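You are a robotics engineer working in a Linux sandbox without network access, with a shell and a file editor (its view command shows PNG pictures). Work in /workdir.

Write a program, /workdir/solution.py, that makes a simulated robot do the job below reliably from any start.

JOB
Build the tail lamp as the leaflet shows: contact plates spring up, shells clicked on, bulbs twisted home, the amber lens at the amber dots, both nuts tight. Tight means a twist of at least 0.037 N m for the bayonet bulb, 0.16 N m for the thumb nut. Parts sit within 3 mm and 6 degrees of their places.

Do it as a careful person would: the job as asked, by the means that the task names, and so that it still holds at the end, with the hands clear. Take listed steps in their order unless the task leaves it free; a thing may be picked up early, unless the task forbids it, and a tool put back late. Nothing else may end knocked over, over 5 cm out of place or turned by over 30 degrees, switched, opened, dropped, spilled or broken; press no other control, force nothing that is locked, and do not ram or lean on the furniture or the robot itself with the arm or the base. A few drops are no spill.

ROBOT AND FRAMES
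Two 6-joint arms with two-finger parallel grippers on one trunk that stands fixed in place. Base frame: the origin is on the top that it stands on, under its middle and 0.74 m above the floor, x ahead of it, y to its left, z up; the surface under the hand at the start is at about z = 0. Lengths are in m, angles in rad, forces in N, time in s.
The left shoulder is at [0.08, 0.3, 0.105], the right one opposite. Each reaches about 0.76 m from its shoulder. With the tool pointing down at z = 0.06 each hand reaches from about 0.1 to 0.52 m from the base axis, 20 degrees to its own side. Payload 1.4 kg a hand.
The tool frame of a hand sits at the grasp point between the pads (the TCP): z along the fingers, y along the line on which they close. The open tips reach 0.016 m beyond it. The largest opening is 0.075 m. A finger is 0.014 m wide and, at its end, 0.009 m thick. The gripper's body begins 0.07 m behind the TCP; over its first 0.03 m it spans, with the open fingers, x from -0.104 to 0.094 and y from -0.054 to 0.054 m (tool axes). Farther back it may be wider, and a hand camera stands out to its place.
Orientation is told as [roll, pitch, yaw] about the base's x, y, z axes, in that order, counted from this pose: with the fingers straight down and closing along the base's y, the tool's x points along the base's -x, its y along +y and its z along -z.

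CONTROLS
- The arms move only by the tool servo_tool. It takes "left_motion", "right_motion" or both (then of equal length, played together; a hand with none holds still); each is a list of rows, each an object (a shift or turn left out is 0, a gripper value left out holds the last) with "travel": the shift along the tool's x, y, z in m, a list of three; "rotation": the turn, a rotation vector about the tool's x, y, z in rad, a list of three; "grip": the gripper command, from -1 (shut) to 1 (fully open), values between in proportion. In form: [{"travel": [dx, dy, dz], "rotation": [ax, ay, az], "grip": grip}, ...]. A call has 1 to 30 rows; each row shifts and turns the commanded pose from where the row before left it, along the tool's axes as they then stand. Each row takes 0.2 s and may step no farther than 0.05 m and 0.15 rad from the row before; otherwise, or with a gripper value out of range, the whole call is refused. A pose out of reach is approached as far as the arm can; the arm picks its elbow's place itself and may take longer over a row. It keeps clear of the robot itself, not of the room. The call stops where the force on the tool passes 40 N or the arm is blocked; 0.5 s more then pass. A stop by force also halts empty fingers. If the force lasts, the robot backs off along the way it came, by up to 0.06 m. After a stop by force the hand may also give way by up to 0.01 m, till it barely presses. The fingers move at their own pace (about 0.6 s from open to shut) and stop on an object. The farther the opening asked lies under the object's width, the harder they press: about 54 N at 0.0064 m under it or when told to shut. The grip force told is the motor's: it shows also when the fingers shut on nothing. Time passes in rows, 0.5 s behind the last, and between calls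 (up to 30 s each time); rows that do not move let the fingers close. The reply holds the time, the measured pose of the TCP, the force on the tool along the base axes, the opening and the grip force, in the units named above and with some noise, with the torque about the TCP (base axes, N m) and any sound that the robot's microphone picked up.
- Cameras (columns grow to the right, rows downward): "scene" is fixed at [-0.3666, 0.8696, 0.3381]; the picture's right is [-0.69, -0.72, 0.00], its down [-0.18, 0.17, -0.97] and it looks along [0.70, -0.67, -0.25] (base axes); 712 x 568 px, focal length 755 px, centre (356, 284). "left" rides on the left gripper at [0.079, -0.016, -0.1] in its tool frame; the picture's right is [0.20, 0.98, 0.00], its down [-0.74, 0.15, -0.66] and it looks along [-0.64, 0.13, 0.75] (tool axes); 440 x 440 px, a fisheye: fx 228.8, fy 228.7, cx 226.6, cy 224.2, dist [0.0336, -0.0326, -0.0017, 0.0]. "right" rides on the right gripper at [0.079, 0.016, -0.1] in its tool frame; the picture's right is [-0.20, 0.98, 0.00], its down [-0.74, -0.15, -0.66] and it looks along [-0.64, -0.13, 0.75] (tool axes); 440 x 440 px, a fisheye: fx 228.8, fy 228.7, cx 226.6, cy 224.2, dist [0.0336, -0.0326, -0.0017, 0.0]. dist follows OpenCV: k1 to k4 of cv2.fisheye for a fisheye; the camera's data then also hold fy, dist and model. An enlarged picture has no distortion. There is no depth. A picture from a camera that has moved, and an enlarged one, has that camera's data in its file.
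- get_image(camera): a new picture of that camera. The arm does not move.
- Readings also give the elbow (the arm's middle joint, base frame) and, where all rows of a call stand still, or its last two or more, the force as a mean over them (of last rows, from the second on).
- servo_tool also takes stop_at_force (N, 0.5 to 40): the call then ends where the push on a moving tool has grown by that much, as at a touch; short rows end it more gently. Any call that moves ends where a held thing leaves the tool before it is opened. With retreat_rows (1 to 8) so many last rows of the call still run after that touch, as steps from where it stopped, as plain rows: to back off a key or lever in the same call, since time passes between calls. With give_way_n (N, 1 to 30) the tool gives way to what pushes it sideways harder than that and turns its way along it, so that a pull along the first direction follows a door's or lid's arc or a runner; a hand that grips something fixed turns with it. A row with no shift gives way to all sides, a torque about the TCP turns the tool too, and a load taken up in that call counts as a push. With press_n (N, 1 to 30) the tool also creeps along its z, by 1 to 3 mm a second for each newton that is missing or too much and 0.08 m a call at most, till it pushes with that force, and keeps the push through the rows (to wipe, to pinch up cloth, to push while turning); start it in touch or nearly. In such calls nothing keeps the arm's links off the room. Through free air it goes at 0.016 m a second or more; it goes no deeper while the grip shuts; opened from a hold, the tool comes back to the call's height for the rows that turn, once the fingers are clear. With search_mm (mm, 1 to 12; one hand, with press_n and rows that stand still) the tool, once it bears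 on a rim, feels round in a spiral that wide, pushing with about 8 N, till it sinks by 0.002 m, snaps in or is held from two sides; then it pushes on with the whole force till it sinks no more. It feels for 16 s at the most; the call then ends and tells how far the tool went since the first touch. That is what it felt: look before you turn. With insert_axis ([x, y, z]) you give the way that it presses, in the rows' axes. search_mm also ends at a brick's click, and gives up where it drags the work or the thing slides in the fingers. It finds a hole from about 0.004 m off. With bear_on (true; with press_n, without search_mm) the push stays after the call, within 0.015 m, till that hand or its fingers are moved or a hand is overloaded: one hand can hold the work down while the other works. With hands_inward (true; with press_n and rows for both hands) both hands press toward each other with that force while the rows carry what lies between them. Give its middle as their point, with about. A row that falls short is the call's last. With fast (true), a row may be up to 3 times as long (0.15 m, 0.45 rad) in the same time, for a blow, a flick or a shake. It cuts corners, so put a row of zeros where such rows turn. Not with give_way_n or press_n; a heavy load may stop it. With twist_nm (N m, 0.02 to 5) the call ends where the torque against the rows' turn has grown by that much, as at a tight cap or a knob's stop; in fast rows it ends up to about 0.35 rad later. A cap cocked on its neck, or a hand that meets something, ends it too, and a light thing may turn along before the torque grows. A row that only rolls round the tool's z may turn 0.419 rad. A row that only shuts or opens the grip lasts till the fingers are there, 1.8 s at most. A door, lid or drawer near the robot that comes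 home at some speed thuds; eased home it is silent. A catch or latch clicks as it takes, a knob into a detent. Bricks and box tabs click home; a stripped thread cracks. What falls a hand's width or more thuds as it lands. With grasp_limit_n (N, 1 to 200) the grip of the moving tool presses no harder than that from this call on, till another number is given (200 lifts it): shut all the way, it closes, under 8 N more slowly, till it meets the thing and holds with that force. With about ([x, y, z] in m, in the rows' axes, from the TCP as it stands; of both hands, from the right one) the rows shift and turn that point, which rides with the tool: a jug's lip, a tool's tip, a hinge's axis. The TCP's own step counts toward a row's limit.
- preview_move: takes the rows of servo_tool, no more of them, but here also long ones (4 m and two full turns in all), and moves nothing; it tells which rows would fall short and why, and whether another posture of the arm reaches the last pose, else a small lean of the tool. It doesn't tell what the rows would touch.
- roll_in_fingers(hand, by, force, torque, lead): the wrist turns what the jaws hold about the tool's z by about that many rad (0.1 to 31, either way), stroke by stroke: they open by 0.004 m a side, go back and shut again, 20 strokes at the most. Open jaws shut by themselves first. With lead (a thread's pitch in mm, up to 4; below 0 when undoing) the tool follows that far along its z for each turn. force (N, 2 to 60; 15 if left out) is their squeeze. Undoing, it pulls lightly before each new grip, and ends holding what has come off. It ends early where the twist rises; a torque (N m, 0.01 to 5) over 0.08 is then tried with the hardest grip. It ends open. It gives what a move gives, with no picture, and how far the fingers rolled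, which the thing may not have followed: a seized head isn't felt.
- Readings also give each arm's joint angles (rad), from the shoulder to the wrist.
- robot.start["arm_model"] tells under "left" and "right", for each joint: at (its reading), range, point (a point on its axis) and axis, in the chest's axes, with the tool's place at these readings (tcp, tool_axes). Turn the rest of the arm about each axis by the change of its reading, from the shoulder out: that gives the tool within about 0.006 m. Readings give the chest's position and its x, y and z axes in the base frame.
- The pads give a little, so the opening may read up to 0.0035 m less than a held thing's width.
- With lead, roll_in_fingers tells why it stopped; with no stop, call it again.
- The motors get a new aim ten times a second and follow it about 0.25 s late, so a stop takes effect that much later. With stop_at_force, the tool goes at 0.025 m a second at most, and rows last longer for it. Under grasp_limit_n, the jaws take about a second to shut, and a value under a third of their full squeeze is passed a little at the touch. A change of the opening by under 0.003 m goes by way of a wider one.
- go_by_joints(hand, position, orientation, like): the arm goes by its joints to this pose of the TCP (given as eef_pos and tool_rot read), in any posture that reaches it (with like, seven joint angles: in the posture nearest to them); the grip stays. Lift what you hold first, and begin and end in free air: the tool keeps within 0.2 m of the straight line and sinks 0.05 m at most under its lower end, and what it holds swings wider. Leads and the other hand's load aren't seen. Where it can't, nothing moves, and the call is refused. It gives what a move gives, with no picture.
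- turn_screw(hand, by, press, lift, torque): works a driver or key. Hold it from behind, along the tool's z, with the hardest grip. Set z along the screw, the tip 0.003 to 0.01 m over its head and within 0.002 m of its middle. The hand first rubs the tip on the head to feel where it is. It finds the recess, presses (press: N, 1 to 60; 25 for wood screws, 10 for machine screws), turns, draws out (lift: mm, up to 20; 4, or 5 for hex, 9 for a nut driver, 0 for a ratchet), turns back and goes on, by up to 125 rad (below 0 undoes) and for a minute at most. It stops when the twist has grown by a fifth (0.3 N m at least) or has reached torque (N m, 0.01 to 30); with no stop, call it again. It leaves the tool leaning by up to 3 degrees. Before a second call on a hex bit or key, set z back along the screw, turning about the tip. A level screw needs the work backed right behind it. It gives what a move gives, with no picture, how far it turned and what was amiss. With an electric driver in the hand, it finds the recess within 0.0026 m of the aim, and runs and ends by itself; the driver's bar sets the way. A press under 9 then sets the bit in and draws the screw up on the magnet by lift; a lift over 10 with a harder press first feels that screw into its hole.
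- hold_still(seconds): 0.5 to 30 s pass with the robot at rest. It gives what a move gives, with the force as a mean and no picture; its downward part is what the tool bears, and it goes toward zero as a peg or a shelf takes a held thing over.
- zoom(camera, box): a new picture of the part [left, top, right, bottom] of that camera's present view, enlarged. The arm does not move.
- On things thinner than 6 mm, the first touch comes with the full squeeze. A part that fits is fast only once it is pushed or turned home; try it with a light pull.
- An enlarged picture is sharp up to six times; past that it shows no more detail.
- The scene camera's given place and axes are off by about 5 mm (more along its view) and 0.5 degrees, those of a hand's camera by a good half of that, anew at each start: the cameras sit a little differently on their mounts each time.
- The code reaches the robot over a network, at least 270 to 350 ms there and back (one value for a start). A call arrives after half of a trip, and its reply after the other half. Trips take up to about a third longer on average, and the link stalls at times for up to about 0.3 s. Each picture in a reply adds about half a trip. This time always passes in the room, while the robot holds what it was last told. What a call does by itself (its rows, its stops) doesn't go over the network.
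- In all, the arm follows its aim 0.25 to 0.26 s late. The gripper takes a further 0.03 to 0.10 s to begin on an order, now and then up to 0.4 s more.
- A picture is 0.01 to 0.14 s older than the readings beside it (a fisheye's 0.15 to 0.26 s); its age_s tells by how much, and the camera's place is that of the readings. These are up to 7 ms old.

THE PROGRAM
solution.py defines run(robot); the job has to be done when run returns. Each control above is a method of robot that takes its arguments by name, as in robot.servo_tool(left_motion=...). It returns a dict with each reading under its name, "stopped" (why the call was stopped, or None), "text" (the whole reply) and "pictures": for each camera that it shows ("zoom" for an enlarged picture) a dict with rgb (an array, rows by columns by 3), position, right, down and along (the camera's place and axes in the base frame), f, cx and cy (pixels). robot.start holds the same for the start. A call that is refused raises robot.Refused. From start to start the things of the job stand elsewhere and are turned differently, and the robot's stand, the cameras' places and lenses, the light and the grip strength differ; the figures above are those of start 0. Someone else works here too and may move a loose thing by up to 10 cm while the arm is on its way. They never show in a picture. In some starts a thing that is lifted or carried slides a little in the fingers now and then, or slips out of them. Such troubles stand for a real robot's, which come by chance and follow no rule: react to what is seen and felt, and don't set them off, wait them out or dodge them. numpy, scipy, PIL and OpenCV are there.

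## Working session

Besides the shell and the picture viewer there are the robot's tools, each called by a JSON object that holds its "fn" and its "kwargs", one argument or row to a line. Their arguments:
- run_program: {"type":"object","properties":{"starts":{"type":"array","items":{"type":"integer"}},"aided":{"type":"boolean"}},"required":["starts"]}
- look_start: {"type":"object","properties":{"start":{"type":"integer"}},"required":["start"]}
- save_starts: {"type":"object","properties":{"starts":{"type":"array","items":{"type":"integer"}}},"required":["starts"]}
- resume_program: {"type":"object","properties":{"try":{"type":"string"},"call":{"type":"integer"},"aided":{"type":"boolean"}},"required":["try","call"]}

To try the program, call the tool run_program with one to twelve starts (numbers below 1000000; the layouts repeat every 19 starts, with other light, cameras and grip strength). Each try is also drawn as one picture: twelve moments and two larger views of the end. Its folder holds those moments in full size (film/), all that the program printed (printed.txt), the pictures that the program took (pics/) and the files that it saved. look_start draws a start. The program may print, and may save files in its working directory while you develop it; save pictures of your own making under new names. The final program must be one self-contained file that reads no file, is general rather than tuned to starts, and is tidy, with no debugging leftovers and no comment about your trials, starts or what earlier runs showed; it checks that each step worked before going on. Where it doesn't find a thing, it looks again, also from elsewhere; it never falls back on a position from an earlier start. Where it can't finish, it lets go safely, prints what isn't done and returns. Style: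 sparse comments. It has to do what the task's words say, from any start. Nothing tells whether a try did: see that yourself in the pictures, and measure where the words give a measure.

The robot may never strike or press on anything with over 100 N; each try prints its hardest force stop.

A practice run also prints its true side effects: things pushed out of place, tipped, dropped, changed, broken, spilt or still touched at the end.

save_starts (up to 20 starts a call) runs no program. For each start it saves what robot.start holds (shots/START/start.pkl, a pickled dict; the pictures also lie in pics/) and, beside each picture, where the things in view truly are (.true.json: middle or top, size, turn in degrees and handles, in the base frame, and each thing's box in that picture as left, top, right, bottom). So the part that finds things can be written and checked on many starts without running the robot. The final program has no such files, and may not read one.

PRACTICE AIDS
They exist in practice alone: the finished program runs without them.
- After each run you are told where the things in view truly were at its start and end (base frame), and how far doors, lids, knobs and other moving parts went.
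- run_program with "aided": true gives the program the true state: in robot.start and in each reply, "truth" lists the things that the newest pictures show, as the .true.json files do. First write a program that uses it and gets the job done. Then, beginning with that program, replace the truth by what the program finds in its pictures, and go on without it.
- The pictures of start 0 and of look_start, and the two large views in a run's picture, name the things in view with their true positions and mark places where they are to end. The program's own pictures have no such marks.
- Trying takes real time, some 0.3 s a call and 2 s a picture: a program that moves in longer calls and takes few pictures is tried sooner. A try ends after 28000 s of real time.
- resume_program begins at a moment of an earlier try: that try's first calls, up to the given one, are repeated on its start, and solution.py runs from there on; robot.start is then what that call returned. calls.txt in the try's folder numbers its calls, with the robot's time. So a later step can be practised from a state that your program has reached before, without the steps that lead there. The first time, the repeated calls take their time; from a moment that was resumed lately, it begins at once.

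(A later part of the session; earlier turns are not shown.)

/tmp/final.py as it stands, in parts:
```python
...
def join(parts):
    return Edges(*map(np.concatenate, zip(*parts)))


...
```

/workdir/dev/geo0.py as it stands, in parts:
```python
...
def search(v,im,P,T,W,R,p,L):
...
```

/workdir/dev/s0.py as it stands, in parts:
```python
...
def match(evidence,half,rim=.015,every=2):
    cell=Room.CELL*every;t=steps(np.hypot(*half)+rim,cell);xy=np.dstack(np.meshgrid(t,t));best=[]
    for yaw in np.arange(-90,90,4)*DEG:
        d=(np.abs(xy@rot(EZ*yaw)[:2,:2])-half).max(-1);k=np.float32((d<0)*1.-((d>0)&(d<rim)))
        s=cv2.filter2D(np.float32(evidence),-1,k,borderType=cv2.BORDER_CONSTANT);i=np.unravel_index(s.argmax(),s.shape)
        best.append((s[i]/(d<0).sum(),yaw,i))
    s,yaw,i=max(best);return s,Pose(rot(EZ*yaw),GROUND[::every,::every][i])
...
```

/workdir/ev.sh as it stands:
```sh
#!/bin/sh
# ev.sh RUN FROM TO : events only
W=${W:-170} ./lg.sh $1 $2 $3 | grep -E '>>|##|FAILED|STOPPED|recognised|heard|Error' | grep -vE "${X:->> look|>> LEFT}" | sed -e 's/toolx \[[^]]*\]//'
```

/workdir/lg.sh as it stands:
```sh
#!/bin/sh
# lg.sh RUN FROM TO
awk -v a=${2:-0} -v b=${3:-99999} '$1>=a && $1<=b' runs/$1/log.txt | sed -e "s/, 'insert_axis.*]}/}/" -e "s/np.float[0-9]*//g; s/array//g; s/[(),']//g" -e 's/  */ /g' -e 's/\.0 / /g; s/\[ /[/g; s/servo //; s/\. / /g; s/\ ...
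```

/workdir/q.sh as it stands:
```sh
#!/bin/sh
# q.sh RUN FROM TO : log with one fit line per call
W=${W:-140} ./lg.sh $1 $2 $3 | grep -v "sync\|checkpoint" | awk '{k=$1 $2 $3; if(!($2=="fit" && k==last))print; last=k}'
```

```bash
cd /workdir; for r in runs/038_*; do echo "== $r"; ./ev.sh $(basename $r) 0 9999 | grep -E "FAILED|STUCK|MOVED|pop|thud|sits False|tight False" | cut -c1-110 | head -30; grep -h "pop\|snap" $r/log.txt | sed 's/ .*heard/ /' | tr -d "'[]:" | tr '\n' ';'; echo; done
```

```text
== runs/038_start100
127 FAILED in take the left hand did not get where it was sent
140 FAILED in take the left hand did not get where it was sent
178 FAILED in call a call was refused: it found no way there; nothing moved
178 FAILED in take the left hand did not get where it was sent
490 FAILED in advance the red lens cannot be reached
493 FAILED in advance the red lens cannot be reached
578 >> STUCK bezel 0 r est [0.3 2.2 55.4] tilt 4 true
254  snap;279  snap;305  snap;
== runs/038_start101
195 sync l [306.1 269.8 38.1] [heard: pop]
329 l 20 t728 [313.1 275.3 45.4] F [-6 -8 5] Tz0.02 w44.6 {search_mm: 3 press_n: 8} [the left tool went since 
146  snap;170  snap;194  snap;195  pop;197  snap;329  pop;
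== runs/038_start102
80 FAILED in take the contact plate is not where it was
307 r 18 t696 [323.4 -239.1 66.7] F [1 0 5] Tz0.04 w17.1 {twist_nm: 0.07 press_n: 4} [heard: pop]
183  snap;211  snap;241  snap;307  pop;321  snap;
== runs/038_start103
291 r 12 t684 [365.6 0.3 68.5] F [-1 -1 9] Tz0.08 w17.4 {twist_nm: 0.07 press_n: 4} [heard: pop]
172  snap;198  snap;222  snap;291  pop;305  snap;
== runs/038_start104
153 >> STUCK contact_plate 66 r est [1.7 0.3 23.1] tilt 0 true
620 FAILED in take the thumb nut is not where it was
191  snap;216  snap;241  snap;347  pop;360  snap;
== runs/038_start105
179 >> STUCK socket_shell 0 l est [0.9 2.4 16 ] tilt 2 true
193 l 8 t420 [373 101.9 81.7] F [0 -1 -3] Tz-0.02 w50.1 [heard: pop]
237 >> STUCK socket_shell 66 l est [-9 -6 32.2] tilt 1 true
243 FAILED in settle the left hand did not get where it was sent
276 >> STUCK socket_shell 66 l est [-5.2 0.5 30.9] tilt 4 true
279 FAILED in run the socket shell has swung in the fingers
312 >> STUCK socket_shell 66 l est [-4.9 -3.5 31.9] tilt 2 true
318 FAILED in settle the left hand did not get where it was sent
350 >> STUCK socket_shell 66 l est [-4.6 -0.2 28.3] tilt 3 true
361 >> STUCK socket_shell 66 l est [-7.2 -3.5 28.6] tilt 1 true
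376 >> STUCK socket_shell 66 l est [-5.8 -3.5 29.2] tilt 2 true
394 FAILED in call a call was refused: it found no way there; nothing moved
394 >> STUCK socket_shell 66 l est [-7.6 2.1 28 ] tilt 9 true
394 FAILED in run the socket shell does not go into its place
398 FAILED in put_down the left hand did not get where it was sent
575 FAILED in examine a place cannot be looked at
575 FAILED in examine a place cannot be looked at
575 FAILED in examine a place cannot be looked at
575 FAILED in examine a place cannot be looked at
575 FAILED in examine a place cannot be looked at
575 FAILED in examine a place cannot be looked at
575 FAILED in examine a place cannot be looked at
575 FAILED in examine a place cannot be looked at
575 FAILED in examine a place cannot be looked at
575 FAILED in examine a place cannot be looked at
575 FAILED in examine a place cannot be looked at
575 FAILED in examine a place cannot be looked at
575 FAILED in examine a place cannot be looked at
575 FAILED in examine a place cannot be looked at
575 FAILED in examine a place cannot be looked at
149  snap;190  snap;193  pop;200  snap;
== runs/038_start106
148  snap;174  snap;200  snap;
== runs/038_start107
54 FAILED in take the contact plate is not where it was
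178 FAILED in take the socket shell is not where it was
165  snap;225  snap;276  snap;302  pop;319  snap;
== runs/038_start112
100 >> STUCK contact_plate 0 l est [-4 1.8 23 ] tilt 8 true
630 FAILED in take the thumb nut is not where it was
169  snap;196  snap;221  snap;
== runs/038_start113
176  snap;204  snap;229  snap;
== runs/038_start96
153  snap;177  snap;201  snap;287  pop;304  snap;
== runs/038_start98
203 >> STUCK socket_shell 66 l est [-4.5 -1.2 21.6] tilt 0 true
214 >> STUCK socket_shell 66 l est [-2.4 -2.5 20.1] tilt 4 true
230 >> STUCK socket_shell 66 l est [-4.5 -0.3 23.9] tilt 1 true
250 >> STUCK socket_shell 66 l est [-1.2 -0.6 23.7] tilt 4 true
250 FAILED in run the socket shell does not go into its place
699 >> sits False [-0.3 0.4 2.3 -1.6 -4.1 0.4]
151  snap;176  snap;313  snap;
```

```bash
cd /workdir && W=200 ./q.sh 038_start101 186 200 | cut -c1-170; echo ...; W=330 ./q.sh 038_start101 316 336; grep "^329" runs/038_start101/log.txt | cut -c100-700
```

```text
186 fit shell 0.93 169 [312.5 620.2 21.9] d [1 2.6 2.5 0.3 -0.6 -0 ]
187 l 22 t392 [306.5 268.6 70 ] F [5 -2 2] Tz-0.03 w36.1 
188 fit Lamp 0.89 270 [310.5 203.4 -0.1] d [0.1 0.8 -0.1 0.1 -0 0.1]
189 fit shell 0.93 170 [310.1 266.6 48.1] d [-0.1 0.1 0.1 0.1 0.1 0 ]
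189 >> look socket_shell 66 l est [-0.5 -2 48.1] tilt 0 true
190 l 4 t395 [307 269.6 63.7] F [0 -2 2] Tz0.07 w36.1 
191 fit Lamp 0.90 268 [310.3 203 -0.1] d [0.1 0.3 -0.1 -0 0 0.1]
192 fit shell 0.94 171 [310.6 268.5 42 ] d [-0 0 0 0 0 -0.]
192 >> look socket_shell 66 l est [-0.1 -0.2 42 ] tilt 0 true
193 l 5 t398 [307.1 269.8 59.2] F [0 1 2] Tz-0.03 w35.9 
193 settled [0.3 0.1 0.3 0.1 0 -0.2] lead [0.3 1.2 0.1 0 -0.3 0.1]
194 l 12 t402 [306 269.6 37.3] F [-2 0 12] Tz-0.06 w35.9 {press_n: 10} [heard: snap]
195 >> pressed socket_shell 66 l est [-0.8 -0 16.2] tilt 0 true
196 l 20 t404 [306.3 269.5 38.2] F [3 0 5] Tz0.00 w35.8 {search_mm: 4 press_n: 10} stopped in row 6 left hand: it sank and bears again or is held from two sides; the comm
197 >> entered socket_shell 66 l est [-0.8 -0.3 16.3] tilt 1 true
198 l 1 t407 [306.7 269.6 38.9] F [0 1 2] Tz-0.01 w50 
199 l 8 t409 [306.9 270.7 80.2] F [1 0 -3] Tz0.02 w50 
199 >> LEFT socket_shell 66 l est [-0.3 1 58.1] tilt 1 true
199 ## examine bulb [248.8 79.6 18.3] 0.70
200 l 10 t413 [251.1 80.5 99 ] F [-4 4 -2] Tz-0.05 w50 
...
316 l 1 t686 [424.2 318.9 30.6] F [-1 0 1] Tz0.01 w45.1 {grasp_limit_n: 25} 
317 l 6 t688 [423.7 318.9 52.9] F [0 0 -3] Tz0.00 w45.1 
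318 fit lens 0.68 41 [424.7 317.2 22.7] d [-0.6 0.6 0.9 0.2 0.6 0 ]
319 l 14 t694 [313.1 268.5 109.8] F [0 0 2] Tz0.02 w45.1 
320 fit Lamp 0.88 197 [309 201.5 -0.4] d [-1.5 0.4 -0.4 0.1 0.2 -0.2]
321 fit lens 0.81 50 [314.3 266 79.6] d [0.2 -0.2 -0.2 -0.3 -0.2 -0 ]
321 >> look amber_lens 66 l est [3.5 -1.3 79.6] tilt 1 true
322 l 6 t697 [310.2 268.7 106.7] F [1 0 2] Tz0.01 w45.1 
322 settled [-0.5 -0.1 -0.1 0.1 -0.1 0 ] lead [0.2 -0.8 1.1 -0.1 -0.2 -0.2]
323 l 10 t700 [310.8 268 77.7] F [-1 0 2] Tz0.01 w45.1 
324 fit Lamp 0.85 162 [309.7 201.1 0.1] d [-0.6 -0.2 0.1 0 0.1 -0.1]
325 fit lens 0.82 49 [311.8 266.2 47 ] d [0 -0 -0.2 -0 -0.2 0 ]
325 >> look amber_lens 66 l est [1 -1.2 47 ] tilt 0 true
326 l 5 t703 [310.9 268.3 72.3] F [1 0 2] Tz0.01 w45.1 
326 settled [0.2 -0.5 -0.2 -0.1 -0.2 -0.2] lead [-0.1 -0.2 0.8 -0.1 0.1 0.1]
327 l 28 t710 [310.8 267.6 51.9] F [-1 4 1] Tz0.02 w45.1 {press_n: 4} 
328 >> pressed amber_lens 66 l est [-0 -1.1 21.1] tilt 1 true
329 l 20 t728 [313.1 275.3 45.4] F [-6 -8 5] Tz0.02 w44.6 {search_mm: 3 press_n: 8} [the left tool went since the first touch: [0.0013 0.0035 -0.0042] heard: pop]
331 fit lens 0.65 40 [310.8 268.2 18.4] d [0.2 0.5 1 2.2 -0.3 -0.1]
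331 >> entered amber_lens 66 l est [-0 0.9 18.4] tilt 5 true
332 l 1 t731 [312.9 273.5 46.6] F [4 2 -2] Tz-0.01 w58.5 
333 l 11 t734 [312.8 272.6 115.6] F [1 0 -3] Tz0.01 w58.5 
334 fit Lamp 0.93 255 [309.9 202.4 0 ] d [-0.4 1 0 0.1 0 -0 ]
335 fit lens 0.73 83 [310.5 266.6 17.1] d [-0.3 -0.7 -1.2 2.1 -2.7 -0 ]
335 >> sits True [-0.2 -0.9 1.1 -2 -0 -2 ]
335 >> LEFT amber_lens 66 l est [1.6 -0.4 86.4] tilt 5 true
335 ## examine red lens [333.4 693.1 30.6] 1.00
336 l 15 t740 [316.3 687.7 110.2] F [-2 -3 0] Tz0.04 w58.5 
 left tool went since the first touch: [0.0013, 0.0035, -0.0042]', 'heard: pop']
```

```bash
cd /workdir && W=150 ./q.sh 038_start105 0 250 | grep -E "##|>>|FAIL|heard|stopped|press_n" | cut -c1-150 | tail -75
```

```text
0 ## survey
46 ## examine contact plate [138.6 268.9 3 ] 0.55
50 ## take contact plate [141.1 269.3 15.5] tilt 0 left cost 3.2 lean 20 final 0
63 >> look contact_plate -66 l est [-0.5 1.5 30.9] tilt 1 true
66 >> look contact_plate -66 l est [0.7 -0.2 30.5] tilt 4 true
68 l 12 t170 [369.2 31 43 ] F [-1 -2 6] Tz0.01 w0.6 {press_n: 4} 
69 >> pressed contact_plate -66 l est [2.7 2.1 20.4] tilt 1 true
69 >> entered contact_plate -66 l est [2.7 2.1 20.4] tilt 1 true
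73 >> sits True [1.9 2.2 1.2 3.3 -1.2 0.2]
73 >> LEFT contact_plate -66 l est [1.8 2.8 40.7] tilt 1 true
73 ## examine contact plate [196.1 392.9 3 ] 0.90
77 ## take contact plate [205.6 391.9 3 ] tilt 0 left cost 1.6 lean 0 final 0
89 >> look contact_plate 0 l est [0.1 -0.4 36.6] tilt 0 true
92 >> look contact_plate 0 l est [0.2 0 29.7] tilt 1 true
96 l 12 t228 [367 98.5 40.3] F [0 1 10] Tz-0.04 w0.4 {press_n: 4} 
97 >> pressed contact_plate 0 l est [-0.2 0.1 19.7] tilt 0 true
97 >> entered contact_plate 0 l est [-0.2 0.1 19.7] tilt 0 true
101 >> sits True [-0.7 1.1 1 0.4 0.8 0.5]
101 >> LEFT contact_plate 0 l est [0.2 0.4 39.7] tilt 0 true
101 ## examine contact plate [223 491 3.] 0.55
105 ## take contact plate [228.1 494.4 3 ] tilt 0 left cost 0.2 lean 0 final 0
117 >> look contact_plate 66 l est [-0 -1 37.] tilt 1 true
120 >> look contact_plate 66 l est [-0.4 -0 28.6] tilt 1 true
123 l 12 t284 [368.9 164.6 41.2] F [-2 0 6] Tz0.05 w0.5 {press_n: 4} 
124 >> pressed contact_plate 66 l est [-0.3 0.8 19.8] tilt 0 true
124 >> entered contact_plate 66 l est [-0.3 0.8 19.8] tilt 0 true
128 >> sits True [-1.1 0.7 1.2 0.2 0.8 0.1]
128 >> LEFT contact_plate 66 l est [0 0.2 42.2] tilt 0 true
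128 ## examine socket shell [371.2 337.6 16.9] 0.92
132 ## take socket shell [373.9 337.7 16.9] tilt 0 left cost 0.6 lean 10 final 0
144 >> look socket_shell -66 l est [-2.3 1.4 48.1] tilt 1 true
147 >> look socket_shell -66 l est [-0.6 0.8 40.1] tilt 0 true
149 l 12 t328 [367.9 36 38 ] F [0 1 12] Tz-0.06 w36.3 {press_n: 10} [heard: snap]
150 >> pressed socket_shell -66 l est [-0.1 -0.6 15.7] tilt 1 true
150 >> entered socket_shell -66 l est [-0.1 -0.6 15.7] tilt 1 true
152 >> LEFT socket_shell -66 l est [5.5 0.1 55.2] tilt 1 true
152 ## examine socket shell [251.8 385.9 16.9] 0.89
156 ## take socket shell [252.3 387.7 16.9] tilt 0 left cost 0.6 lean 0 final 0
168 >> look socket_shell 0 l est [0.4 0.2 49.8] tilt 0 true
171 >> look socket_shell 0 l est [0.2 1.3 41.6] tilt 0 true
174 l 12 t376 [368.4 103 43.4] F [-3 0 11] Tz-0.05 w36.2 {press_n: 10} 
175 >> pressed socket_shell 0 l est [-0.7 2.5 21.9] tilt 1 true
176 l 20 t386 [370.1 103.2 39.2] F [5 -5 5] Tz-0.03 w36 {search_mm: 4 press_n: 10} stopped in row 20 left hand: it sank and bears again or is held fro
178 l 8 t390 [369.2 103.8 36.6] F [0 -4 23] Tz-0.06 w36 {press_n: 22} 
179 >> STUCK socket_shell 0 l est [0.9 2.4 16 ] tilt 2 true
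182 >> look socket_shell 0 l est [-0.3 -2 43.6] tilt 3 true
187 >> look socket_shell 0 l est [-0 0.7 37.9] tilt 0 true
188 l 12 t406 [369.2 102.9 42.9] F [-1 -1 11] Tz-0.05 w36 {press_n: 10} 
189 >> pressed socket_shell 0 l est [-0.2 2.7 22.1] tilt 1 true
190 l 20 t415 [368.6 101.1 38.1] F [4 -4 4] Tz0.08 w36 {search_mm: 6 press_n: 10} stopped in row 20 left hand: it sank and bears again or is held from
191 >> entered socket_shell 0 l est [-0.1 1.3 16.6] tilt 2 true
193 l 8 t420 [373 101.9 81.7] F [0 -1 -3] Tz-0.02 w50.1 [heard: pop]
193 >> LEFT socket_shell 0 l est [4.5 2.1 59.8] tilt 3 true
193 ## take socket shell [369.1 100.3 33.4] tilt 2 left cost 1.1 lean 0 final 0
200 l 1 t432 [369.9 101.9 41.2] F [-3 2 4] Tz0.00 w36.3 {grasp_limit_n: 200} [heard: snap]
205 >> look socket_shell 0 l est [-0 -0.2 46.1] tilt 0 true
208 >> look socket_shell 0 l est [-0.1 1.5 42.4] tilt 0 true
210 l 12 t448 [368.5 102.1 47.7] F [-1 1 10] Tz0.02 w36.3 {press_n: 10} 
211 >> pressed socket_shell 0 l est [-1.1 0.9 23.4] tilt 0 true
211 >> entered socket_shell 0 l est [-1.1 0.9 23.4] tilt 0 true
213 >> LEFT socket_shell 0 l est [-2.5 1.6 62 ] tilt 0 true
213 ## examine socket shell [339.8 467.3 16.9] 0.89
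217 ## take socket shell [342.2 468.1 16.9] tilt 0 left cost 0.5 lean 0 final 0
229 >> look socket_shell 66 l est [0.6 -1.8 49.3] tilt 0 true
232 >> look socket_shell 66 l est [0.8 1 41.7] tilt 0 true
234 l 12 t496 [368.1 166 61.2] F [2 0 10] Tz-0.01 w36.6 {press_n: 10} 
235 >> pressed socket_shell 66 l est [-2.2 -1.4 38.2] tilt 1 true
236 l 20 t512 [361.4 161.8 55.6] F [1 0 2] Tz0.02 w36.6 {search_mm: 4 press_n: 10} stopped in row 20 left hand: it sank and bears again or is held fro
237 >> STUCK socket_shell 66 l est [-9 -6 32.2] tilt 1 true
240 >> look socket_shell 66 l est [6.3 0.7 43.1] tilt 24 true
243 FAILED in settle the left hand did not get where it was sent
243 ## recover
247 l 20 t547 [251.8 185.4 24.5] F [1 -1 6] Tz0.07 w36.6 {press_n: 3} 
250 ## examine socket shell [252.4 187.7 19.3] 1.00
```

```bash
cd /workdir && cat > dev/m102.py <<'EOF'
import re,glob,sys,collections
pat=sys.argv[1]
for f in sorted(glob.glob('/workdir/runs/03[5-9]_*/log.txt')+glob.glob('/workdir/runs/04*/log.txt')):
    L=open(f).read().split('\n');o=[]
    for i,l in enumerate(L):
        m=re.match(r'(\d+) >> pressed (\S+) (\S+) (\w) est \[([^\]]*)\] tilt (\d+)(.*)',l)
        if m and re.search(pat,m[2]):
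            e=[float(x) for x in m[5].split()];nx=' '.join(L[i+1:i+3]);s='search_mm' in nx
            pop=any('pop' in x for x in L[i:i+14])
            o.append('%s(%.1f %.1f %.0f)%s%s'%(m[3],*e,'S'*s,' POP'*pop)+(('T'+','.join(m[7].split()[1:3])) if len(m[7].split())>2 and s else ''))
    print(f.split('/')[3][1:].replace('_start',':'),' '.join(o))
EOF
python3 dev/m102.py lens
```

```text
35:39 66(3.4 0.2 15) 0(0.5 -1.0 15) -66(0.7 -0.2 17)
35:40 66(0.6 0.5 16) 0(0.8 2.9 16) -66(2.0 -2.9 16)
35:43 66(-1.1 -1.4 17) 0(-0.3 -3.6 15) -66(-0.2 -0.4 16)
35:47 66(1.0 -0.2 13) 0(-0.3 -2.5 14) -66(0.8 -0.5 15)
35:48 66(0.5 -1.8 16) 0(0.3 -2.3 15) -66(0.9 -3.1 15)
35:50 66(3.6 0.8 16) 0(2.1 -3.4 15) -66(0.8 4.2 18)
35:51 66(0.2 -1.7 17) 0(-0.2 1.1 15) -66(1.1 1.2 15)
35:52 66(3.2 0.4 16) 0(0.3 -1.7 14) -66(-0.6 1.5 16)
35:53 66(2.4 -1.0 16) 0(0.5 -0.4 15) -66(0.5 -0.9 17)
35:54 66(0.4 1.3 16) 0(0.6 -0.9 15) -66(0.1 0.5 16)
35:55 
35:56 66(2.3 0.6 16) 0(1.3 -2.6 14) -66(-0.1 1.6 16)
36:57 66(2.0 -1.2 16) 0(0.3 -0.1 17) -66(-0.1 -0.4 17)
36:60 66(0.8 -2.2 17) 0(0.2 -0.7 17) -66(0.8 -0.3 17)
36:61 66(0.8 1.0 16) 0(1.4 -1.5 15) -66(3.1 1.3 19)ST0,1
36:62 66(3.9 -1.3 15) 66(1.1 0.1 16) 0(1.5 -2.5 15) -66(1.8 -0.8 16)
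36:63 
36:64 66(2.1 -1.5 15) 0(1.5 3.5 14) -66(0.7 0.3 16)
36:65 66(0.5 -1.8 15) 0(0.9 -2.1 15) -66(0.4 -1.4 15)
36:66 
36:67 66(-0.4 -0.3 15) 0(0.2 -2.0 16) -66(0.6 -2.7 15)
36:68 66(2.0 0.6 15) 0(-0.5 0.9 15) -66(1.0 -2.0 16)
36:74 66(-0.0 -0.6 15) 0(0.4 -3.8 16) -66(-0.0 0.0 18)ST0,0
36:75 66(0.4 1.3 16) 0(2.1 -3.0 16) -66(-0.4 0.8 16)
37:76 66(2.2 -1.4 15) 0(0.3 -1.7 15) -66(0.6 0.1 16)
37:78 66(1.0 -0.4 16) 0(0.6 -2.0 15) -66(0.5 -1.2 16)
37:81 66(-0.0 -1.8 17) 0(-0.4 -3.0 15) -66(-0.2 -0.6 17)
37:82 66(2.9 -0.0 16) 0(0.5 0.8 17) -66(1.1 -0.1 16)
37:84 66(0.2 -1.0 15) 0(-0.4 -0.8 15) -66(-0.1 -1.1 16)
37:85 66(1.8 -0.6 16) 0(-0.3 -3.6 14) -66(1.2 -1.5 15)
37:86 66(0.4 -0.5 16) 0(0.1 -2.4 16) 0(0.6 -0.3 15) -66(0.8 -3.0 15) -66(0.6 -0.3 16)
37:88 66(6.8 1.3 16)
37:90 66(2.5 -0.7 15) 0(-1.5 -0.5 15) -66(-0.5 0.6 15)
37:92 66(0.6 1.7 16) 0(0.1 -0.9 15) -66(0.6 0.9 17)
37:93 66(0.8 0.9 15) 0(1.2 -3.8 15) -66(0.5 0.2 17)
37:94 66(-0.3 -1.0 16) 0(1.1 -2.7 16) -66(-0.3 0.7 15)
38:100 66(-0.1 -2.7 18) 0(1.3 -4.1 15) -66(0.5 -0.0 17)
38:101 66(-0.0 -1.1 21)S POP 0(-0.1 0.7 17) -66(0.1 0.0 15)
38:102 66(0.4 2.6 16) 0(0.8 2.6 16) -66(0.6 -0.9 16)
38:103 66(1.6 -0.5 15) 0(0.5 -1.4 15) -66(1.1 -0.6 15)
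38:104 66(0.3 0.2 14) 0(0.2 -1.0 15) -66(0.4 -2.4 15)
38:105 
38:106 66(2.4 0.0 15) 0(0.3 1.2 15) -66(0.8 2.3 16)
38:107 66(2.4 -0.0 16) 0(1.9 -3.6 14) -66(-0.4 2.7 18)S
38:112 66(0.1 -0.2 26)S 0(1.0 -4.2 15) -66(0.3 -1.2 17)
38:113 66(-0.9 -1.3 15) 0(-0.2 -3.0 14) -66(0.2 0.4 15)
38:96 66(2.8 0.9 16) 0(-0.4 -0.1 16) -66(-0.0 -0.6 16)
38:98 66(0.1 -1.3 15) 0(1.0 -0.8 17) -66(-0.2 -1.2 17)
```

```bash
cd /workdir && python3 dev/m102.py bulb
```

```text
35:39 66(-0.0 0.8 44)ST0,-1 0(-0.0 -0.3 44)ST0,0 -66(-0.0 -0.1 44)ST0,0
35:40 66(-1.1 -1.1 44)ST0,0 0(-0.6 -1.2 46)ST1,0 -66(-0.8 0.3 44)ST0,-2
35:43 66(-1.9 0.7 44)ST0,-1 0(-0.2 -1.1 45)ST0,-3 -66(-0.3 -0.4 37)
35:47 66(0.5 -1.7 47)ST2,-1 66(0.1 -0.5 34) 0(-1.2 -0.4 46)ST1,0 -66(-1.5 0.3 46)ST1,0
35:48 66(-0.7 -0.4 44)ST1,0 0(-0.4 -1.6 37) -66(-0.4 0.1 35)
35:50 66(1.0 1.8 45)ST0,-1 0(1.0 0.7 45)ST0,-1 -66(0.9 0.5 44)ST0,-2
35:51 66(-0.6 -1.5 36) 0(0.2 0.2 40)ST0,0 -66(0.7 0.4 43)ST0,0
35:52 66(0.1 -0.8 47)ST2,0 0(-0.3 -1.0 46)ST1,-1 -66(-0.8 -0.4 44)ST0,0
35:53 66(-1.1 -0.1 36) 0(-0.5 0.1 43)ST0,-1 -66(-0.4 0.6 34)
35:54 66(-0.2 -0.3 44)ST0,0 0(0.2 -0.4 44)ST0,0 -66(-0.0 0.1 44)ST0,-1
35:55 
35:56 66(-0.1 0.7 46)ST0,-1 0(-1.1 0.6 44)ST1,-1 -66(-0.8 -0.8 45)ST1,-3
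36:57 66(-1.0 0.3 44)ST1,-1 0(-1.5 -0.4 45)ST0,-1 -66(-1.0 1.1 44)ST0,-1
36:60 66(0.3 -0.4 45)ST0,-2 0(-0.6 0.1 45)ST0,0 -66(1.2 0.8 36)
36:61 66(-0.1 0.1 45)ST1,-2 0(-1.0 0.7 44)ST0,-1 -66(-0.0 -0.1 37)
36:62 66(-2.3 0.8 42)ST0,0 0(-0.6 -1.1 37) -66(-0.5 -0.5 40)ST0,0
36:63 
36:64 66(-0.9 -1.1 43)ST1,0 0(-1.1 -0.4 43)ST1,0 -66(-0.9 -0.8 44)ST0,0
36:65 66(-0.6 0.2 44)ST-1,-1 -66(-0.3 -1.6 45)ST0,0 0(-0.5 0.7 46)S POPT-2,0
36:66 
36:67 66(-0.6 -0.6 45)ST1,-2 66(-0.7 0.1 46)ST1,-1 66(-0.4 1.0 46)ST1,0 66(-1.1 -0.5 35) 0(-0.8 1.2 43)ST0,0 -66(-0.7 1.0 45)ST-1,-2
36:68 66(-0.3 -0.1 46)ST0,0 0(-0.3 0.7 45)ST0,0 -66(-0.3 -0.5 46)ST0,-1
36:74 66(-1.3 1.1 44)ST1,-1 0(-0.7 0.3 44)ST0,-2 -66(-0.8 1.0 35)
36:75 66(0.2 0.3 47)ST1,-2 0(-0.1 -0.1 46)ST0,-1 -66(-0.2 1.1 46)ST1,-1
37:76 66(-0.9 -0.3 36) 0(-1.1 -0.7 35) -66(-1.3 -0.9 35)
37:78 66(0.8 -2.1 49)S POP 66(2.1 0.0 33) 0(0.3 0.1 47)S POP -66(-0.1 0.1 47)S
37:81 66(-1.1 0.4 43)S 0(-0.5 0.3 44)S -66(-0.6 -1.0 37)
37:82 66(-0.7 -1.3 37) 0(-0.5 -0.6 36) -66(-0.6 -0.7 37)
37:84 66(-0.3 0.9 45)S 0(0.4 -0.4 37) -66(0.7 -1.4 44)S
37:85 66(0.8 1.0 45)S 0(0.8 0.6 46)S -66(0.5 0.2 47)S
37:86 66(-1.1 0.8 43)S 0(-0.7 0.4 44)S -66(-0.7 0.5 44)S
37:88 66(0.4 1.6 44)S 0(1.4 0.8 45)S -66(0.6 0.1 46)S
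37:90 66(0.3 -0.2 44)S 0(0.1 -1.7 36) -66(-0.3 -1.9 35)
37:92 66(-0.6 0.2 43)S 0(-0.1 -0.5 44)S -66(-0.1 1.1 43)S
37:93 66(-1.8 0.5 42)S 0(-0.9 0.3 45)S -66(-1.0 -0.2 36)
37:94 66(-0.1 -0.2 35) 0(-0.8 -0.4 34) -66(0.5 -1.8 36)
38:100 66(-1.0 0.5 42)S 0(-0.5 0.3 35) -66(-0.4 0.6 35)
38:101 66(-1.1 0.2 45)S 0(-0.5 0.2 46)S -66(-0.5 0.7 45)S
38:102 66(-1.4 0.1 46)S 0(-0.4 -1.1 46)S -66(-1.3 -0.6 45)S
38:103 66(-0.5 -0.7 36) 0(-0.6 -0.3 46)S -66(0.0 -0.9 48)S
38:104 66(0.4 -0.6 45)S 0(-0.1 -0.5 42)S -66(-0.1 -0.5 45)S POP
38:105 
38:106 66(0.3 1.0 45)S 0(0.9 0.7 44)S -66(1.1 0.1 45)S
38:107 66(-0.9 1.1 45)S POP 0(-1.3 0.4 37) -66(-1.1 0.3 45)S
38:112 66(-1.8 0.2 40)S 0(-1.4 -0.2 36) -66(-1.2 0.5 44)S
38:113 66(0.1 -1.7 36) 0(-1.2 -0.6 34) -66(-0.1 -1.6 36)
38:96 66(-1.2 -0.1 44)S 0(-1.2 0.1 44)S POP -66(-1.6 -0.6 44)S
38:98 66(-1.5 0.7 34) 0(0.2 -1.4 38) -66(-0.8 -0.3 46)S
```

```bash
cd /workdir && python3 dev/m102.py shell | cut -c1-230
```

```text
35:39 -66(-1.5 -0.6 16) 0(-0.8 -0.7 20)ST0,0 66(-0.9 0.0 16)
35:40 -66(-0.2 0.4 16) 0(-0.8 0.0 16) 66(-0.3 0.3 16)
35:43 -66(-1.3 -0.3 15) 0(-2.9 -0.5 22)ST-2,1 66(-1.6 -0.1 16)
35:47 -66(-1.2 -0.1 15) 0(0.2 1.2 15) 66(-0.3 1.4 22)ST-2,0
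35:48 -66(-0.7 -0.2 16) 0(-1.8 0.2 23)ST0,2 66(-0.6 0.5 16)
35:50 -66(-0.6 0.1 16) 0(0.6 0.9 16) 66(-0.1 -0.4 15)
35:51 -66(-0.7 0.5 16) 0(-1.1 -0.0 16) 66(-1.1 0.8 16)
35:52 -66(-0.7 0.1 16) 0(-0.1 0.2 16) 66(0.0 1.1 15)
35:53 -66(-1.2 -0.6 15) 0(-0.5 0.8 16) 66(-1.4 -0.1 16)
35:54 -66(-0.7 -0.3 15) 0(-0.8 -1.1 16) 66(-0.9 -0.6 16)
35:55 -66(7.1 1.1 23)ST5,1 -66(1.3 1.3 23)ST-1,0 -66(1.5 1.1 24)ST0,0 -66(1.2 0.1 23)ST0,-1 -66(-0.3 0.5 23)ST2,0 0(-0.4 1.2 34)ST1,1 0(0.1 -0.2 36)ST2,1 0(0.1 -0.1 36)ST0,1 0(-1.2 -0.2 36)ST0,1 66(-1.4 -0.0 16) 0(9.6 -0.8 37)ST7,
35:56 -66(-1.1 -0.6 22)ST-1,-2 0(0.3 0.7 16) 66(-0.6 0.5 15)
36:57 -66(0.6 0.7 16) 0(-2.0 0.3 18)ST-1,0 66(-1.0 0.3 16)
36:60 -66(-1.3 -0.4 16) 0(-0.8 0.6 16) 66(-1.2 0.1 16)
36:61 -66(-0.2 0.4 16) 0(-1.8 -0.9 17)ST-2,-1 66(-0.7 0.5 16)
36:62 -66(0.3 0.5 16) 0(-3.1 -0.4 22)ST-2,1 66(-0.7 -0.6 16)
36:63 -66(-0.7 0.7 16) -66(-0.1 0.3 38)ST1,-1 -66(0.6 -0.0 38)ST2,0 -66(-0.0 0.4 37)ST1,1 -66(0.7 0.4 37)ST2,0
36:64 -66(0.1 0.6 16) 0(0.3 -0.3 15) 66(-0.3 0.6 15)
36:65 -66(-1.1 0.2 15) 0(-0.6 -0.5 16) 66(-2.3 0.3 23)ST-2,2 66(-2.8 -0.6 22)ST-2,1
36:66 
36:67 -66(-0.5 -0.2 16) 0(-0.7 -0.7 16) 66(-0.7 0.4 16)
36:68 -66(-0.3 0.2 16) 0(-0.4 0.3 16) 66(-0.4 0.2 16)
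36:74 -66(-1.2 3.3 22)ST0,4 -66(-0.9 1.0 17) 0(-2.1 0.2 23)ST-2,2 0(-0.5 -1.2 16) 66(-1.7 1.1 23)ST0,2 66(-0.9 -0.5 16)
36:75 -66(-1.0 -0.5 16) 0(-1.2 0.5 16) 66(-1.9 3.9 23)ST-2,4
37:76 -66(2.6 2.3 16) 0(-1.0 -0.3 16) 66(-1.5 -0.4 15)
37:78 -66(-0.5 0.5 16) 0(-0.5 -0.4 16) 66(-0.6 0.2 15)
37:81 -66(0.3 1.7 22)S 0(-0.9 -0.2 16) 66(-0.4 2.0 16)
37:82 -66(-0.7 -0.4 16) 0(-0.8 -1.0 15) 66(-0.8 0.1 16)
37:84 -66(-1.2 -0.4 16) 0(0.0 0.1 16) 66(-0.5 -0.2 16)
37:85 -66(-0.5 -1.8 22)S 0(-0.1 0.8 15) 66(-1.0 2.3 23)S
37:86 -66(-0.4 -0.1 16) 0(-1.7 1.2 22)S 66(-2.6 1.1 22)S
37:88 -66(-1.3 -0.3 22)S 0(-0.5 0.9 16) 66(-0.4 0.8 15)
37:90 -66(-0.8 0.8 16) 0(-0.7 -0.2 16) 66(-0.2 1.4 16)
37:92 -66(-0.9 -0.2 16) 0(-2.8 -1.4 22)S 66(-2.0 -1.4 17)S
37:93 -66(-0.4 -0.6 16) 0(-2.0 0.8 22)S 0(-3.5 1.3 22)S 0(-0.6 0.2 16) 66(-0.6 -0.4 16)
37:94 -66(-1.5 0.0 23)S 0(-1.4 -1.1 22)S 66(-1.6 1.2 21)S
38:100 -66(-0.9 -1.0 16) 0(-0.9 -1.0 16) 66(-2.1 -0.4 23)S
38:101 -66(-0.7 -0.3 16) 0(-0.5 -0.4 16) 66(-0.8 -0.0 16)S
38:102 -66(-0.4 0.6 15) 0(-1.2 -0.3 22)S 66(-0.0 0.0 16)
38:103 -66(-1.6 0.2 15) 0(-0.2 0.6 16) 66(-0.7 -0.3 16)
38:104 -66(-0.4 -1.4 16) 0(-1.0 1.2 14) 66(-1.3 0.8 15)
38:105 -66(-0.1 -0.6 16) 0(-0.7 2.5 22)S 0(-0.2 2.7 22)S POP 0(-1.1 0.9 23) 66(-2.2 -1.4 38)S 66(-4.2 -1.8 36)S 66(-1.9 -1.6 37)S 66(-4.1 -0.0 28)S 66(-5.5 -0.5 29)S 66(-4.0 -0.9 29)S 66(-8.6 -0.7 30)S
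38:106 -66(-0.5 0.0 15) 0(-0.2 -0.0 15) 66(-2.7 -0.2 22)S
38:107 -66(-0.4 0.7 16) 0(-0.0 -0.8 16) 66(-0.9 -2.9 22)S
38:112 -66(-1.6 -2.8 15) 0(-1.5 0.3 22)S 66(-0.2 -0.1 16)
38:113 -66(-0.9 0.3 15) 0(-1.2 0.1 16) 66(-1.2 0.0 15)
38:96 -66(-1.2 -0.5 15) 0(-0.9 -0.2 16) 66(-1.0 0.7 16)
38:98 -66(-0.6 -0.1 16) 0(-1.2 -0.5 16) 66(-1.8 0.5 23)S 66(-3.4 0.4 23)S 66(-2.4 0.0 23)S 66(-2.6 -0.4 23)S 66(-1.1 -1.2 19)S
```

```bash
cd /workdir && W=140 ./q.sh 038_start105 166 212 | grep -v "fit Lamp" | cut -c1-140; grep -E "^(176|190) " runs/038_start105/log.txt | grep search | cut -c150-500
```

```text
166 l 23 t363 [370.5 100 72.3] F [-1 0 1] Tz0.02 w36.2 
168 fit shell 0.86 169 [369.9 100.9 49.8] d [-0.1 0.3 0.3 0.2 0.1 -0 ]
168 >> look socket_shell 0 l est [0.4 0.2 49.8] tilt 0 true
169 l 5 t367 [369.9 101.1 64.3] F [-1 0 2] Tz0.07 w36.2 
171 fit shell 0.90 177 [369.7 102 41.6] d [-0 0 0 0 0.1 -0 ]
171 >> look socket_shell 0 l est [0.2 1.3 41.6] tilt 0 true
172 l 5 t370 [369.7 101.9 57.9] F [2 -2 1] Tz0.01 w36.2 
173 l 6 t372 [368.7 101.2 59.1] F [0 0 2] Tz-0.03 w36.2 
173 settled [-0.7 0.3 -0.4 -0 -0.1 -0.1] lead [0.3 -0.4 1.2 0.1 -0.1 -0 ]
174 l 12 t376 [368.4 103 43.4] F [-3 0 11] Tz-0.05 w36.2 {press_n: 10} 
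175 >> pressed socket_shell 0 l est [-0.7 2.5 21.9] tilt 1 true
176 l 20 t386 [370.1 103.2 39.2] F [5 -5 5] Tz-0.03 w36 {search_mm: 4 press_n: 10} stopped in row 20 left hand: it sank and bears again or i
178 l 8 t390 [369.2 103.8 36.6] F [0 -4 23] Tz-0.06 w36 {press_n: 22} 
179 >> STUCK socket_shell 0 l est [0.9 2.4 16 ] tilt 2 true
180 l 10 t393 [368.8 99.5 65.6] F [-7 4 -2] Tz-0.04 w36 
182 fit shell 0.88 172 [369.2 98.7 43.6] d [-0 -1 0.6 -3.5 0.1 -0 ]
182 >> look socket_shell 0 l est [-0.3 -2 43.6] tilt 3 true
183 l 7 t397 [369.8 101.7 59.9] F [3 -2 1] Tz-0.03 w36 
184 l 6 t400 [370.3 100.5 61 ] F [-1 2 2] Tz-0.03 w36 
185 l 6 t402 [369.8 100.6 60 ] F [0 -1 2] Tz0.00 w36 
185 settled [0.4 0.1 -0.5 0.1 -0 -0.1] lead [-0.5 -0.3 0.6 0 0 0.2]
187 fit shell 0.86 168 [369.4 101.4 37.9] d [0 -0 0.1 -0.1 -0.1 -0 ]
187 >> look socket_shell 0 l est [-0 0.7 37.9] tilt 0 true
188 l 12 t406 [369.2 102.9 42.9] F [-1 -1 11] Tz-0.05 w36 {press_n: 10} 
189 >> pressed socket_shell 0 l est [-0.2 2.7 22.1] tilt 1 true
190 l 20 t415 [368.6 101.1 38.1] F [4 -4 4] Tz0.08 w36 {search_mm: 6 press_n: 10} stopped in row 20 left hand: it sank and bears again or is
191 >> entered socket_shell 0 l est [-0.1 1.3 16.6] tilt 2 true
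192 l 1 t418 [373.5 100.7 39.5] F [3 -3 5] Tz0.03 w49.8 
193 l 8 t420 [373 101.9 81.7] F [0 -1 -3] Tz-0.02 w50.1 [heard: pop]
193 >> LEFT socket_shell 0 l est [4.5 2.1 59.8] tilt 3 true
193 ## take socket shell [369.1 100.3 33.4] tilt 2 left cost 1.1 lean 0 final 0
194 l 7 t424 [368.3 98.3 81.9] F [-6 4 -1] Tz-0.05 w50.1 
195 l 1 t425 [368.4 98.3 81.7] F [-6 4 -2] Tz-0.02 w60.1 
196 fit shell 0.77 210 [369.8 102.1 15.8] d [0.3 1.4 -0.8 -1.2 0.9 0 ]
197 l 5 t428 [368.3 100.3 60.1] F [1 -1 2] Tz0.04 w60.1 
198 fit shell 0.84 215 [369.6 102 15.8] d [-0.2 -0.1 0.1 -0.4 0.3 0 ]
199 l 7 t430 [370.4 102.2 41 ] F [-1 0 3] Tz0.05 w60.1 
200 l 1 t432 [369.9 101.9 41.2] F [-3 2 4] Tz0.00 w36.3 {grasp_limit_n: 200} [heard: snap]
201 l 6 t434 [369.9 102.2 61.7] F [1 -1 -6] Tz0.03 w36.3 
202 fit shell 0.91 179 [369.6 101.9 36.3] d [0.1 -0.5 -1.4 0.3 0.5 -0 ]
203 l 9 t438 [368.9 100.5 70.5] F [-4 2 -4] Tz0.05 w36.3 
205 fit shell 0.91 181 [369.5 100.5 46.1] d [0 0.1 0.2 -0 -0 0 ]
205 >> look socket_shell 0 l est [-0 -0.2 46.1] tilt 0 true
206 l 4 t441 [370 101.8 68 ] F [1 0 0] Tz0.08 w36.3 
208 fit shell 0.90 179 [369.4 102.2 42.4] d [0 -0 -0 -0 -0 0.]
208 >> look socket_shell 0 l est [-0.1 1.5 42.4] tilt 0 true
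209 l 5 t445 [368.9 100.6 62 ] F [2 -3 -1] Tz-0.01 w36.3 
209 settled [-0.4 -0.7 -0.2 -0.1 0.1 -0.1] lead [0.3 1.4 1.9 0.2 -0.4 -0.1]
210 l 12 t448 [368.5 102.1 47.7] F [-1 1 10] Tz0.02 w36.3 {press_n: 10} 
211 >> pressed socket_shell 0 l est [-1.1 0.9 23.4] tilt 0 true
211 >> entered socket_shell 0 l est [-1.1 0.9 23.4] tilt 0 true
212 l 1 t450 [367.9 102.3 48.4] F [1 -2 2] Tz-0.02 w50.7 
, or is held from two sides; the commanded pose is now the measured one ['the left tool went since the first touch: [0.001, -0.0002, -0.0053]']
 or is held from two sides; the commanded pose is now the measured one ['the left tool went since the first touch: [-0.0002, -0.0014, -0.0056]', 'heard: snap']
```

```bash
cd /workdir && cat > dev/m103.py <<'EOF'
import re,glob,sys,numpy as np
pat=sys.argv[1];R=[]
for f in sorted(glob.glob('/workdir/runs/03[5-9]_*/log.txt')+glob.glob('/workdir/runs/04*/log.txt')):
    L=open(f).read().split('\n');lean=None
    mv=lambda l:re.match(r'(\d+)   [lr] \d+ t\d+ \[([^\]]*)\] F \[([^\]]*)\]',l) or re.match(r'(\d+)   sync [lr] \[([^\]]*)\]()',l)
    for i,l in enumerate(L):
        m=re.search(r'## take .* lean (\d+)',l)
        if m: lean=int(m[1])
        m=re.match(r'(\d+) >> (entered|STUCK) (\S+) (\S+) (\w) est \[([^\]]*)\] tilt (\d+)(.*)',l)
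        if m and re.search(pat,m[3]):
            b=[x for x in map(mv,L[i-8:i]) if x][-1];a=[x for x in map(mv,L[i:i+8]) if x][0]
            p,q=(np.array(x[2].split(),float) for x in(b,a));e=np.array(m[6].split(),float)
            R.append((round(p[2],1),round(p[2]-e[2],1),lean,m[2][0],np.round(q-p,1).tolist() if m[2]=='entered' else e.tolist(),f.split('/')[3][1:].replace('_start',':'),m[1]))
R=[r for r in R if r[0]<46]
for lo,hi in((0,37),(37,38),(38,39),(39,40),(40,41),(41,46)):
    s=[r for r in R if lo<=r[0]<hi];j=np.array([np.hypot(*r[4][:2]) for r in s if r[3]=='e'])
    print(lo,hi,len(s),'stuck',sum(r[3]=='S' for r in s),'jump med %.1f max %.1f n>3: %d'%(np.median(j),j.max(),(j>3).sum()) if len(j) else '')
for r in sorted(R):
    if r[3]=='S' or np.hypot(*r[4][:2])>3: print(*r)
EOF
python3 dev/m103.py shell
```

```text
0 37 0 stuck 0 
37 38 1 stuck 0 jump med 0.1 max 0.1 n>3: 0
38 39 33 stuck 1 jump med 0.4 max 4.8 n>3: 6
39 40 50 stuck 1 jump med 0.2 max 5.0 n>3: 8
40 41 33 stuck 1 jump med 0.2 max 4.4 n>3: 1
41 46 31 stuck 9 jump med 0.2 max 0.4 n>3: 0
38.2 22.7 0 e [1.3, 4.4, 1.1] 37:86 193
38.5 21.9 0 e [4.7, -0.6, 1.0] 38:105 191
38.5 22.5 0 e [0.3, -3.7, 0.6] 37:81 245
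38.6 22.6 0 S [0.9, 2.4, 16.0] 38:105 179
38.6 23.2 0 e [-1.2, -4.2, 0.6] 38:112 197
38.7 22.5 0 e [2.4, 4.2, 0.6] 35:55 256
38.7 23.1 10 e [4.5, -0.5, 0.7] 35:47 500
39.0 22.7 0 e [-1.6, 4.5, 0.7] 35:39 196
39.2 23.1 20 e [-2.2, 4.5, 0.5] 37:76 190
39.3 23.5 0 e [1.5, -4.6, 0.5] 36:65 300
39.3 23.6 10 e [3.5, 1.2, 0.5] 38:105 150
39.4 23.6 0 e [1.4, -3.9, 0.5] 36:74 264
39.5 23.3 0 e [1.2, 4.3, 0.5] 35:51 161
39.5 23.7 10 e [3.1, 0.4, 0.3] 36:65 247
39.7 23.7 30 e [-2.5, -2.9, 0.6] 35:56 362
39.8 23.7 0 S [-2.4, -1.1, 16.1] 36:65 279
40.4 23.5 0 e [4.3, -1.0, 0.6] 36:74 215
40.5 22.9 30 S [6.7, 2.0, 17.6] 35:55 166
42.0 21.9 0 S [-2.4, -2.5, 20.1] 38:98 214
42.4 22.5 37 S [0.5, -2.0, 19.9] 35:55 461
43.1 24.1 0 S [-0.2, 3.2, 19.0] 36:74 192
43.6 22.6 37 S [1.9, 0.1, 21.0] 35:55 421
44.2 22.6 0 S [-4.5, -1.2, 21.6] 38:98 203
44.8 21.1 0 S [-1.2, -0.6, 23.7] 38:98 250
45.5 21.6 0 S [-4.5, -0.3, 23.9] 38:98 230
45.5 22.1 30 S [-3.8, 2.5, 23.4] 35:55 201
45.7 22.1 30 S [-4.1, 1.9, 23.6] 35:55 213
```

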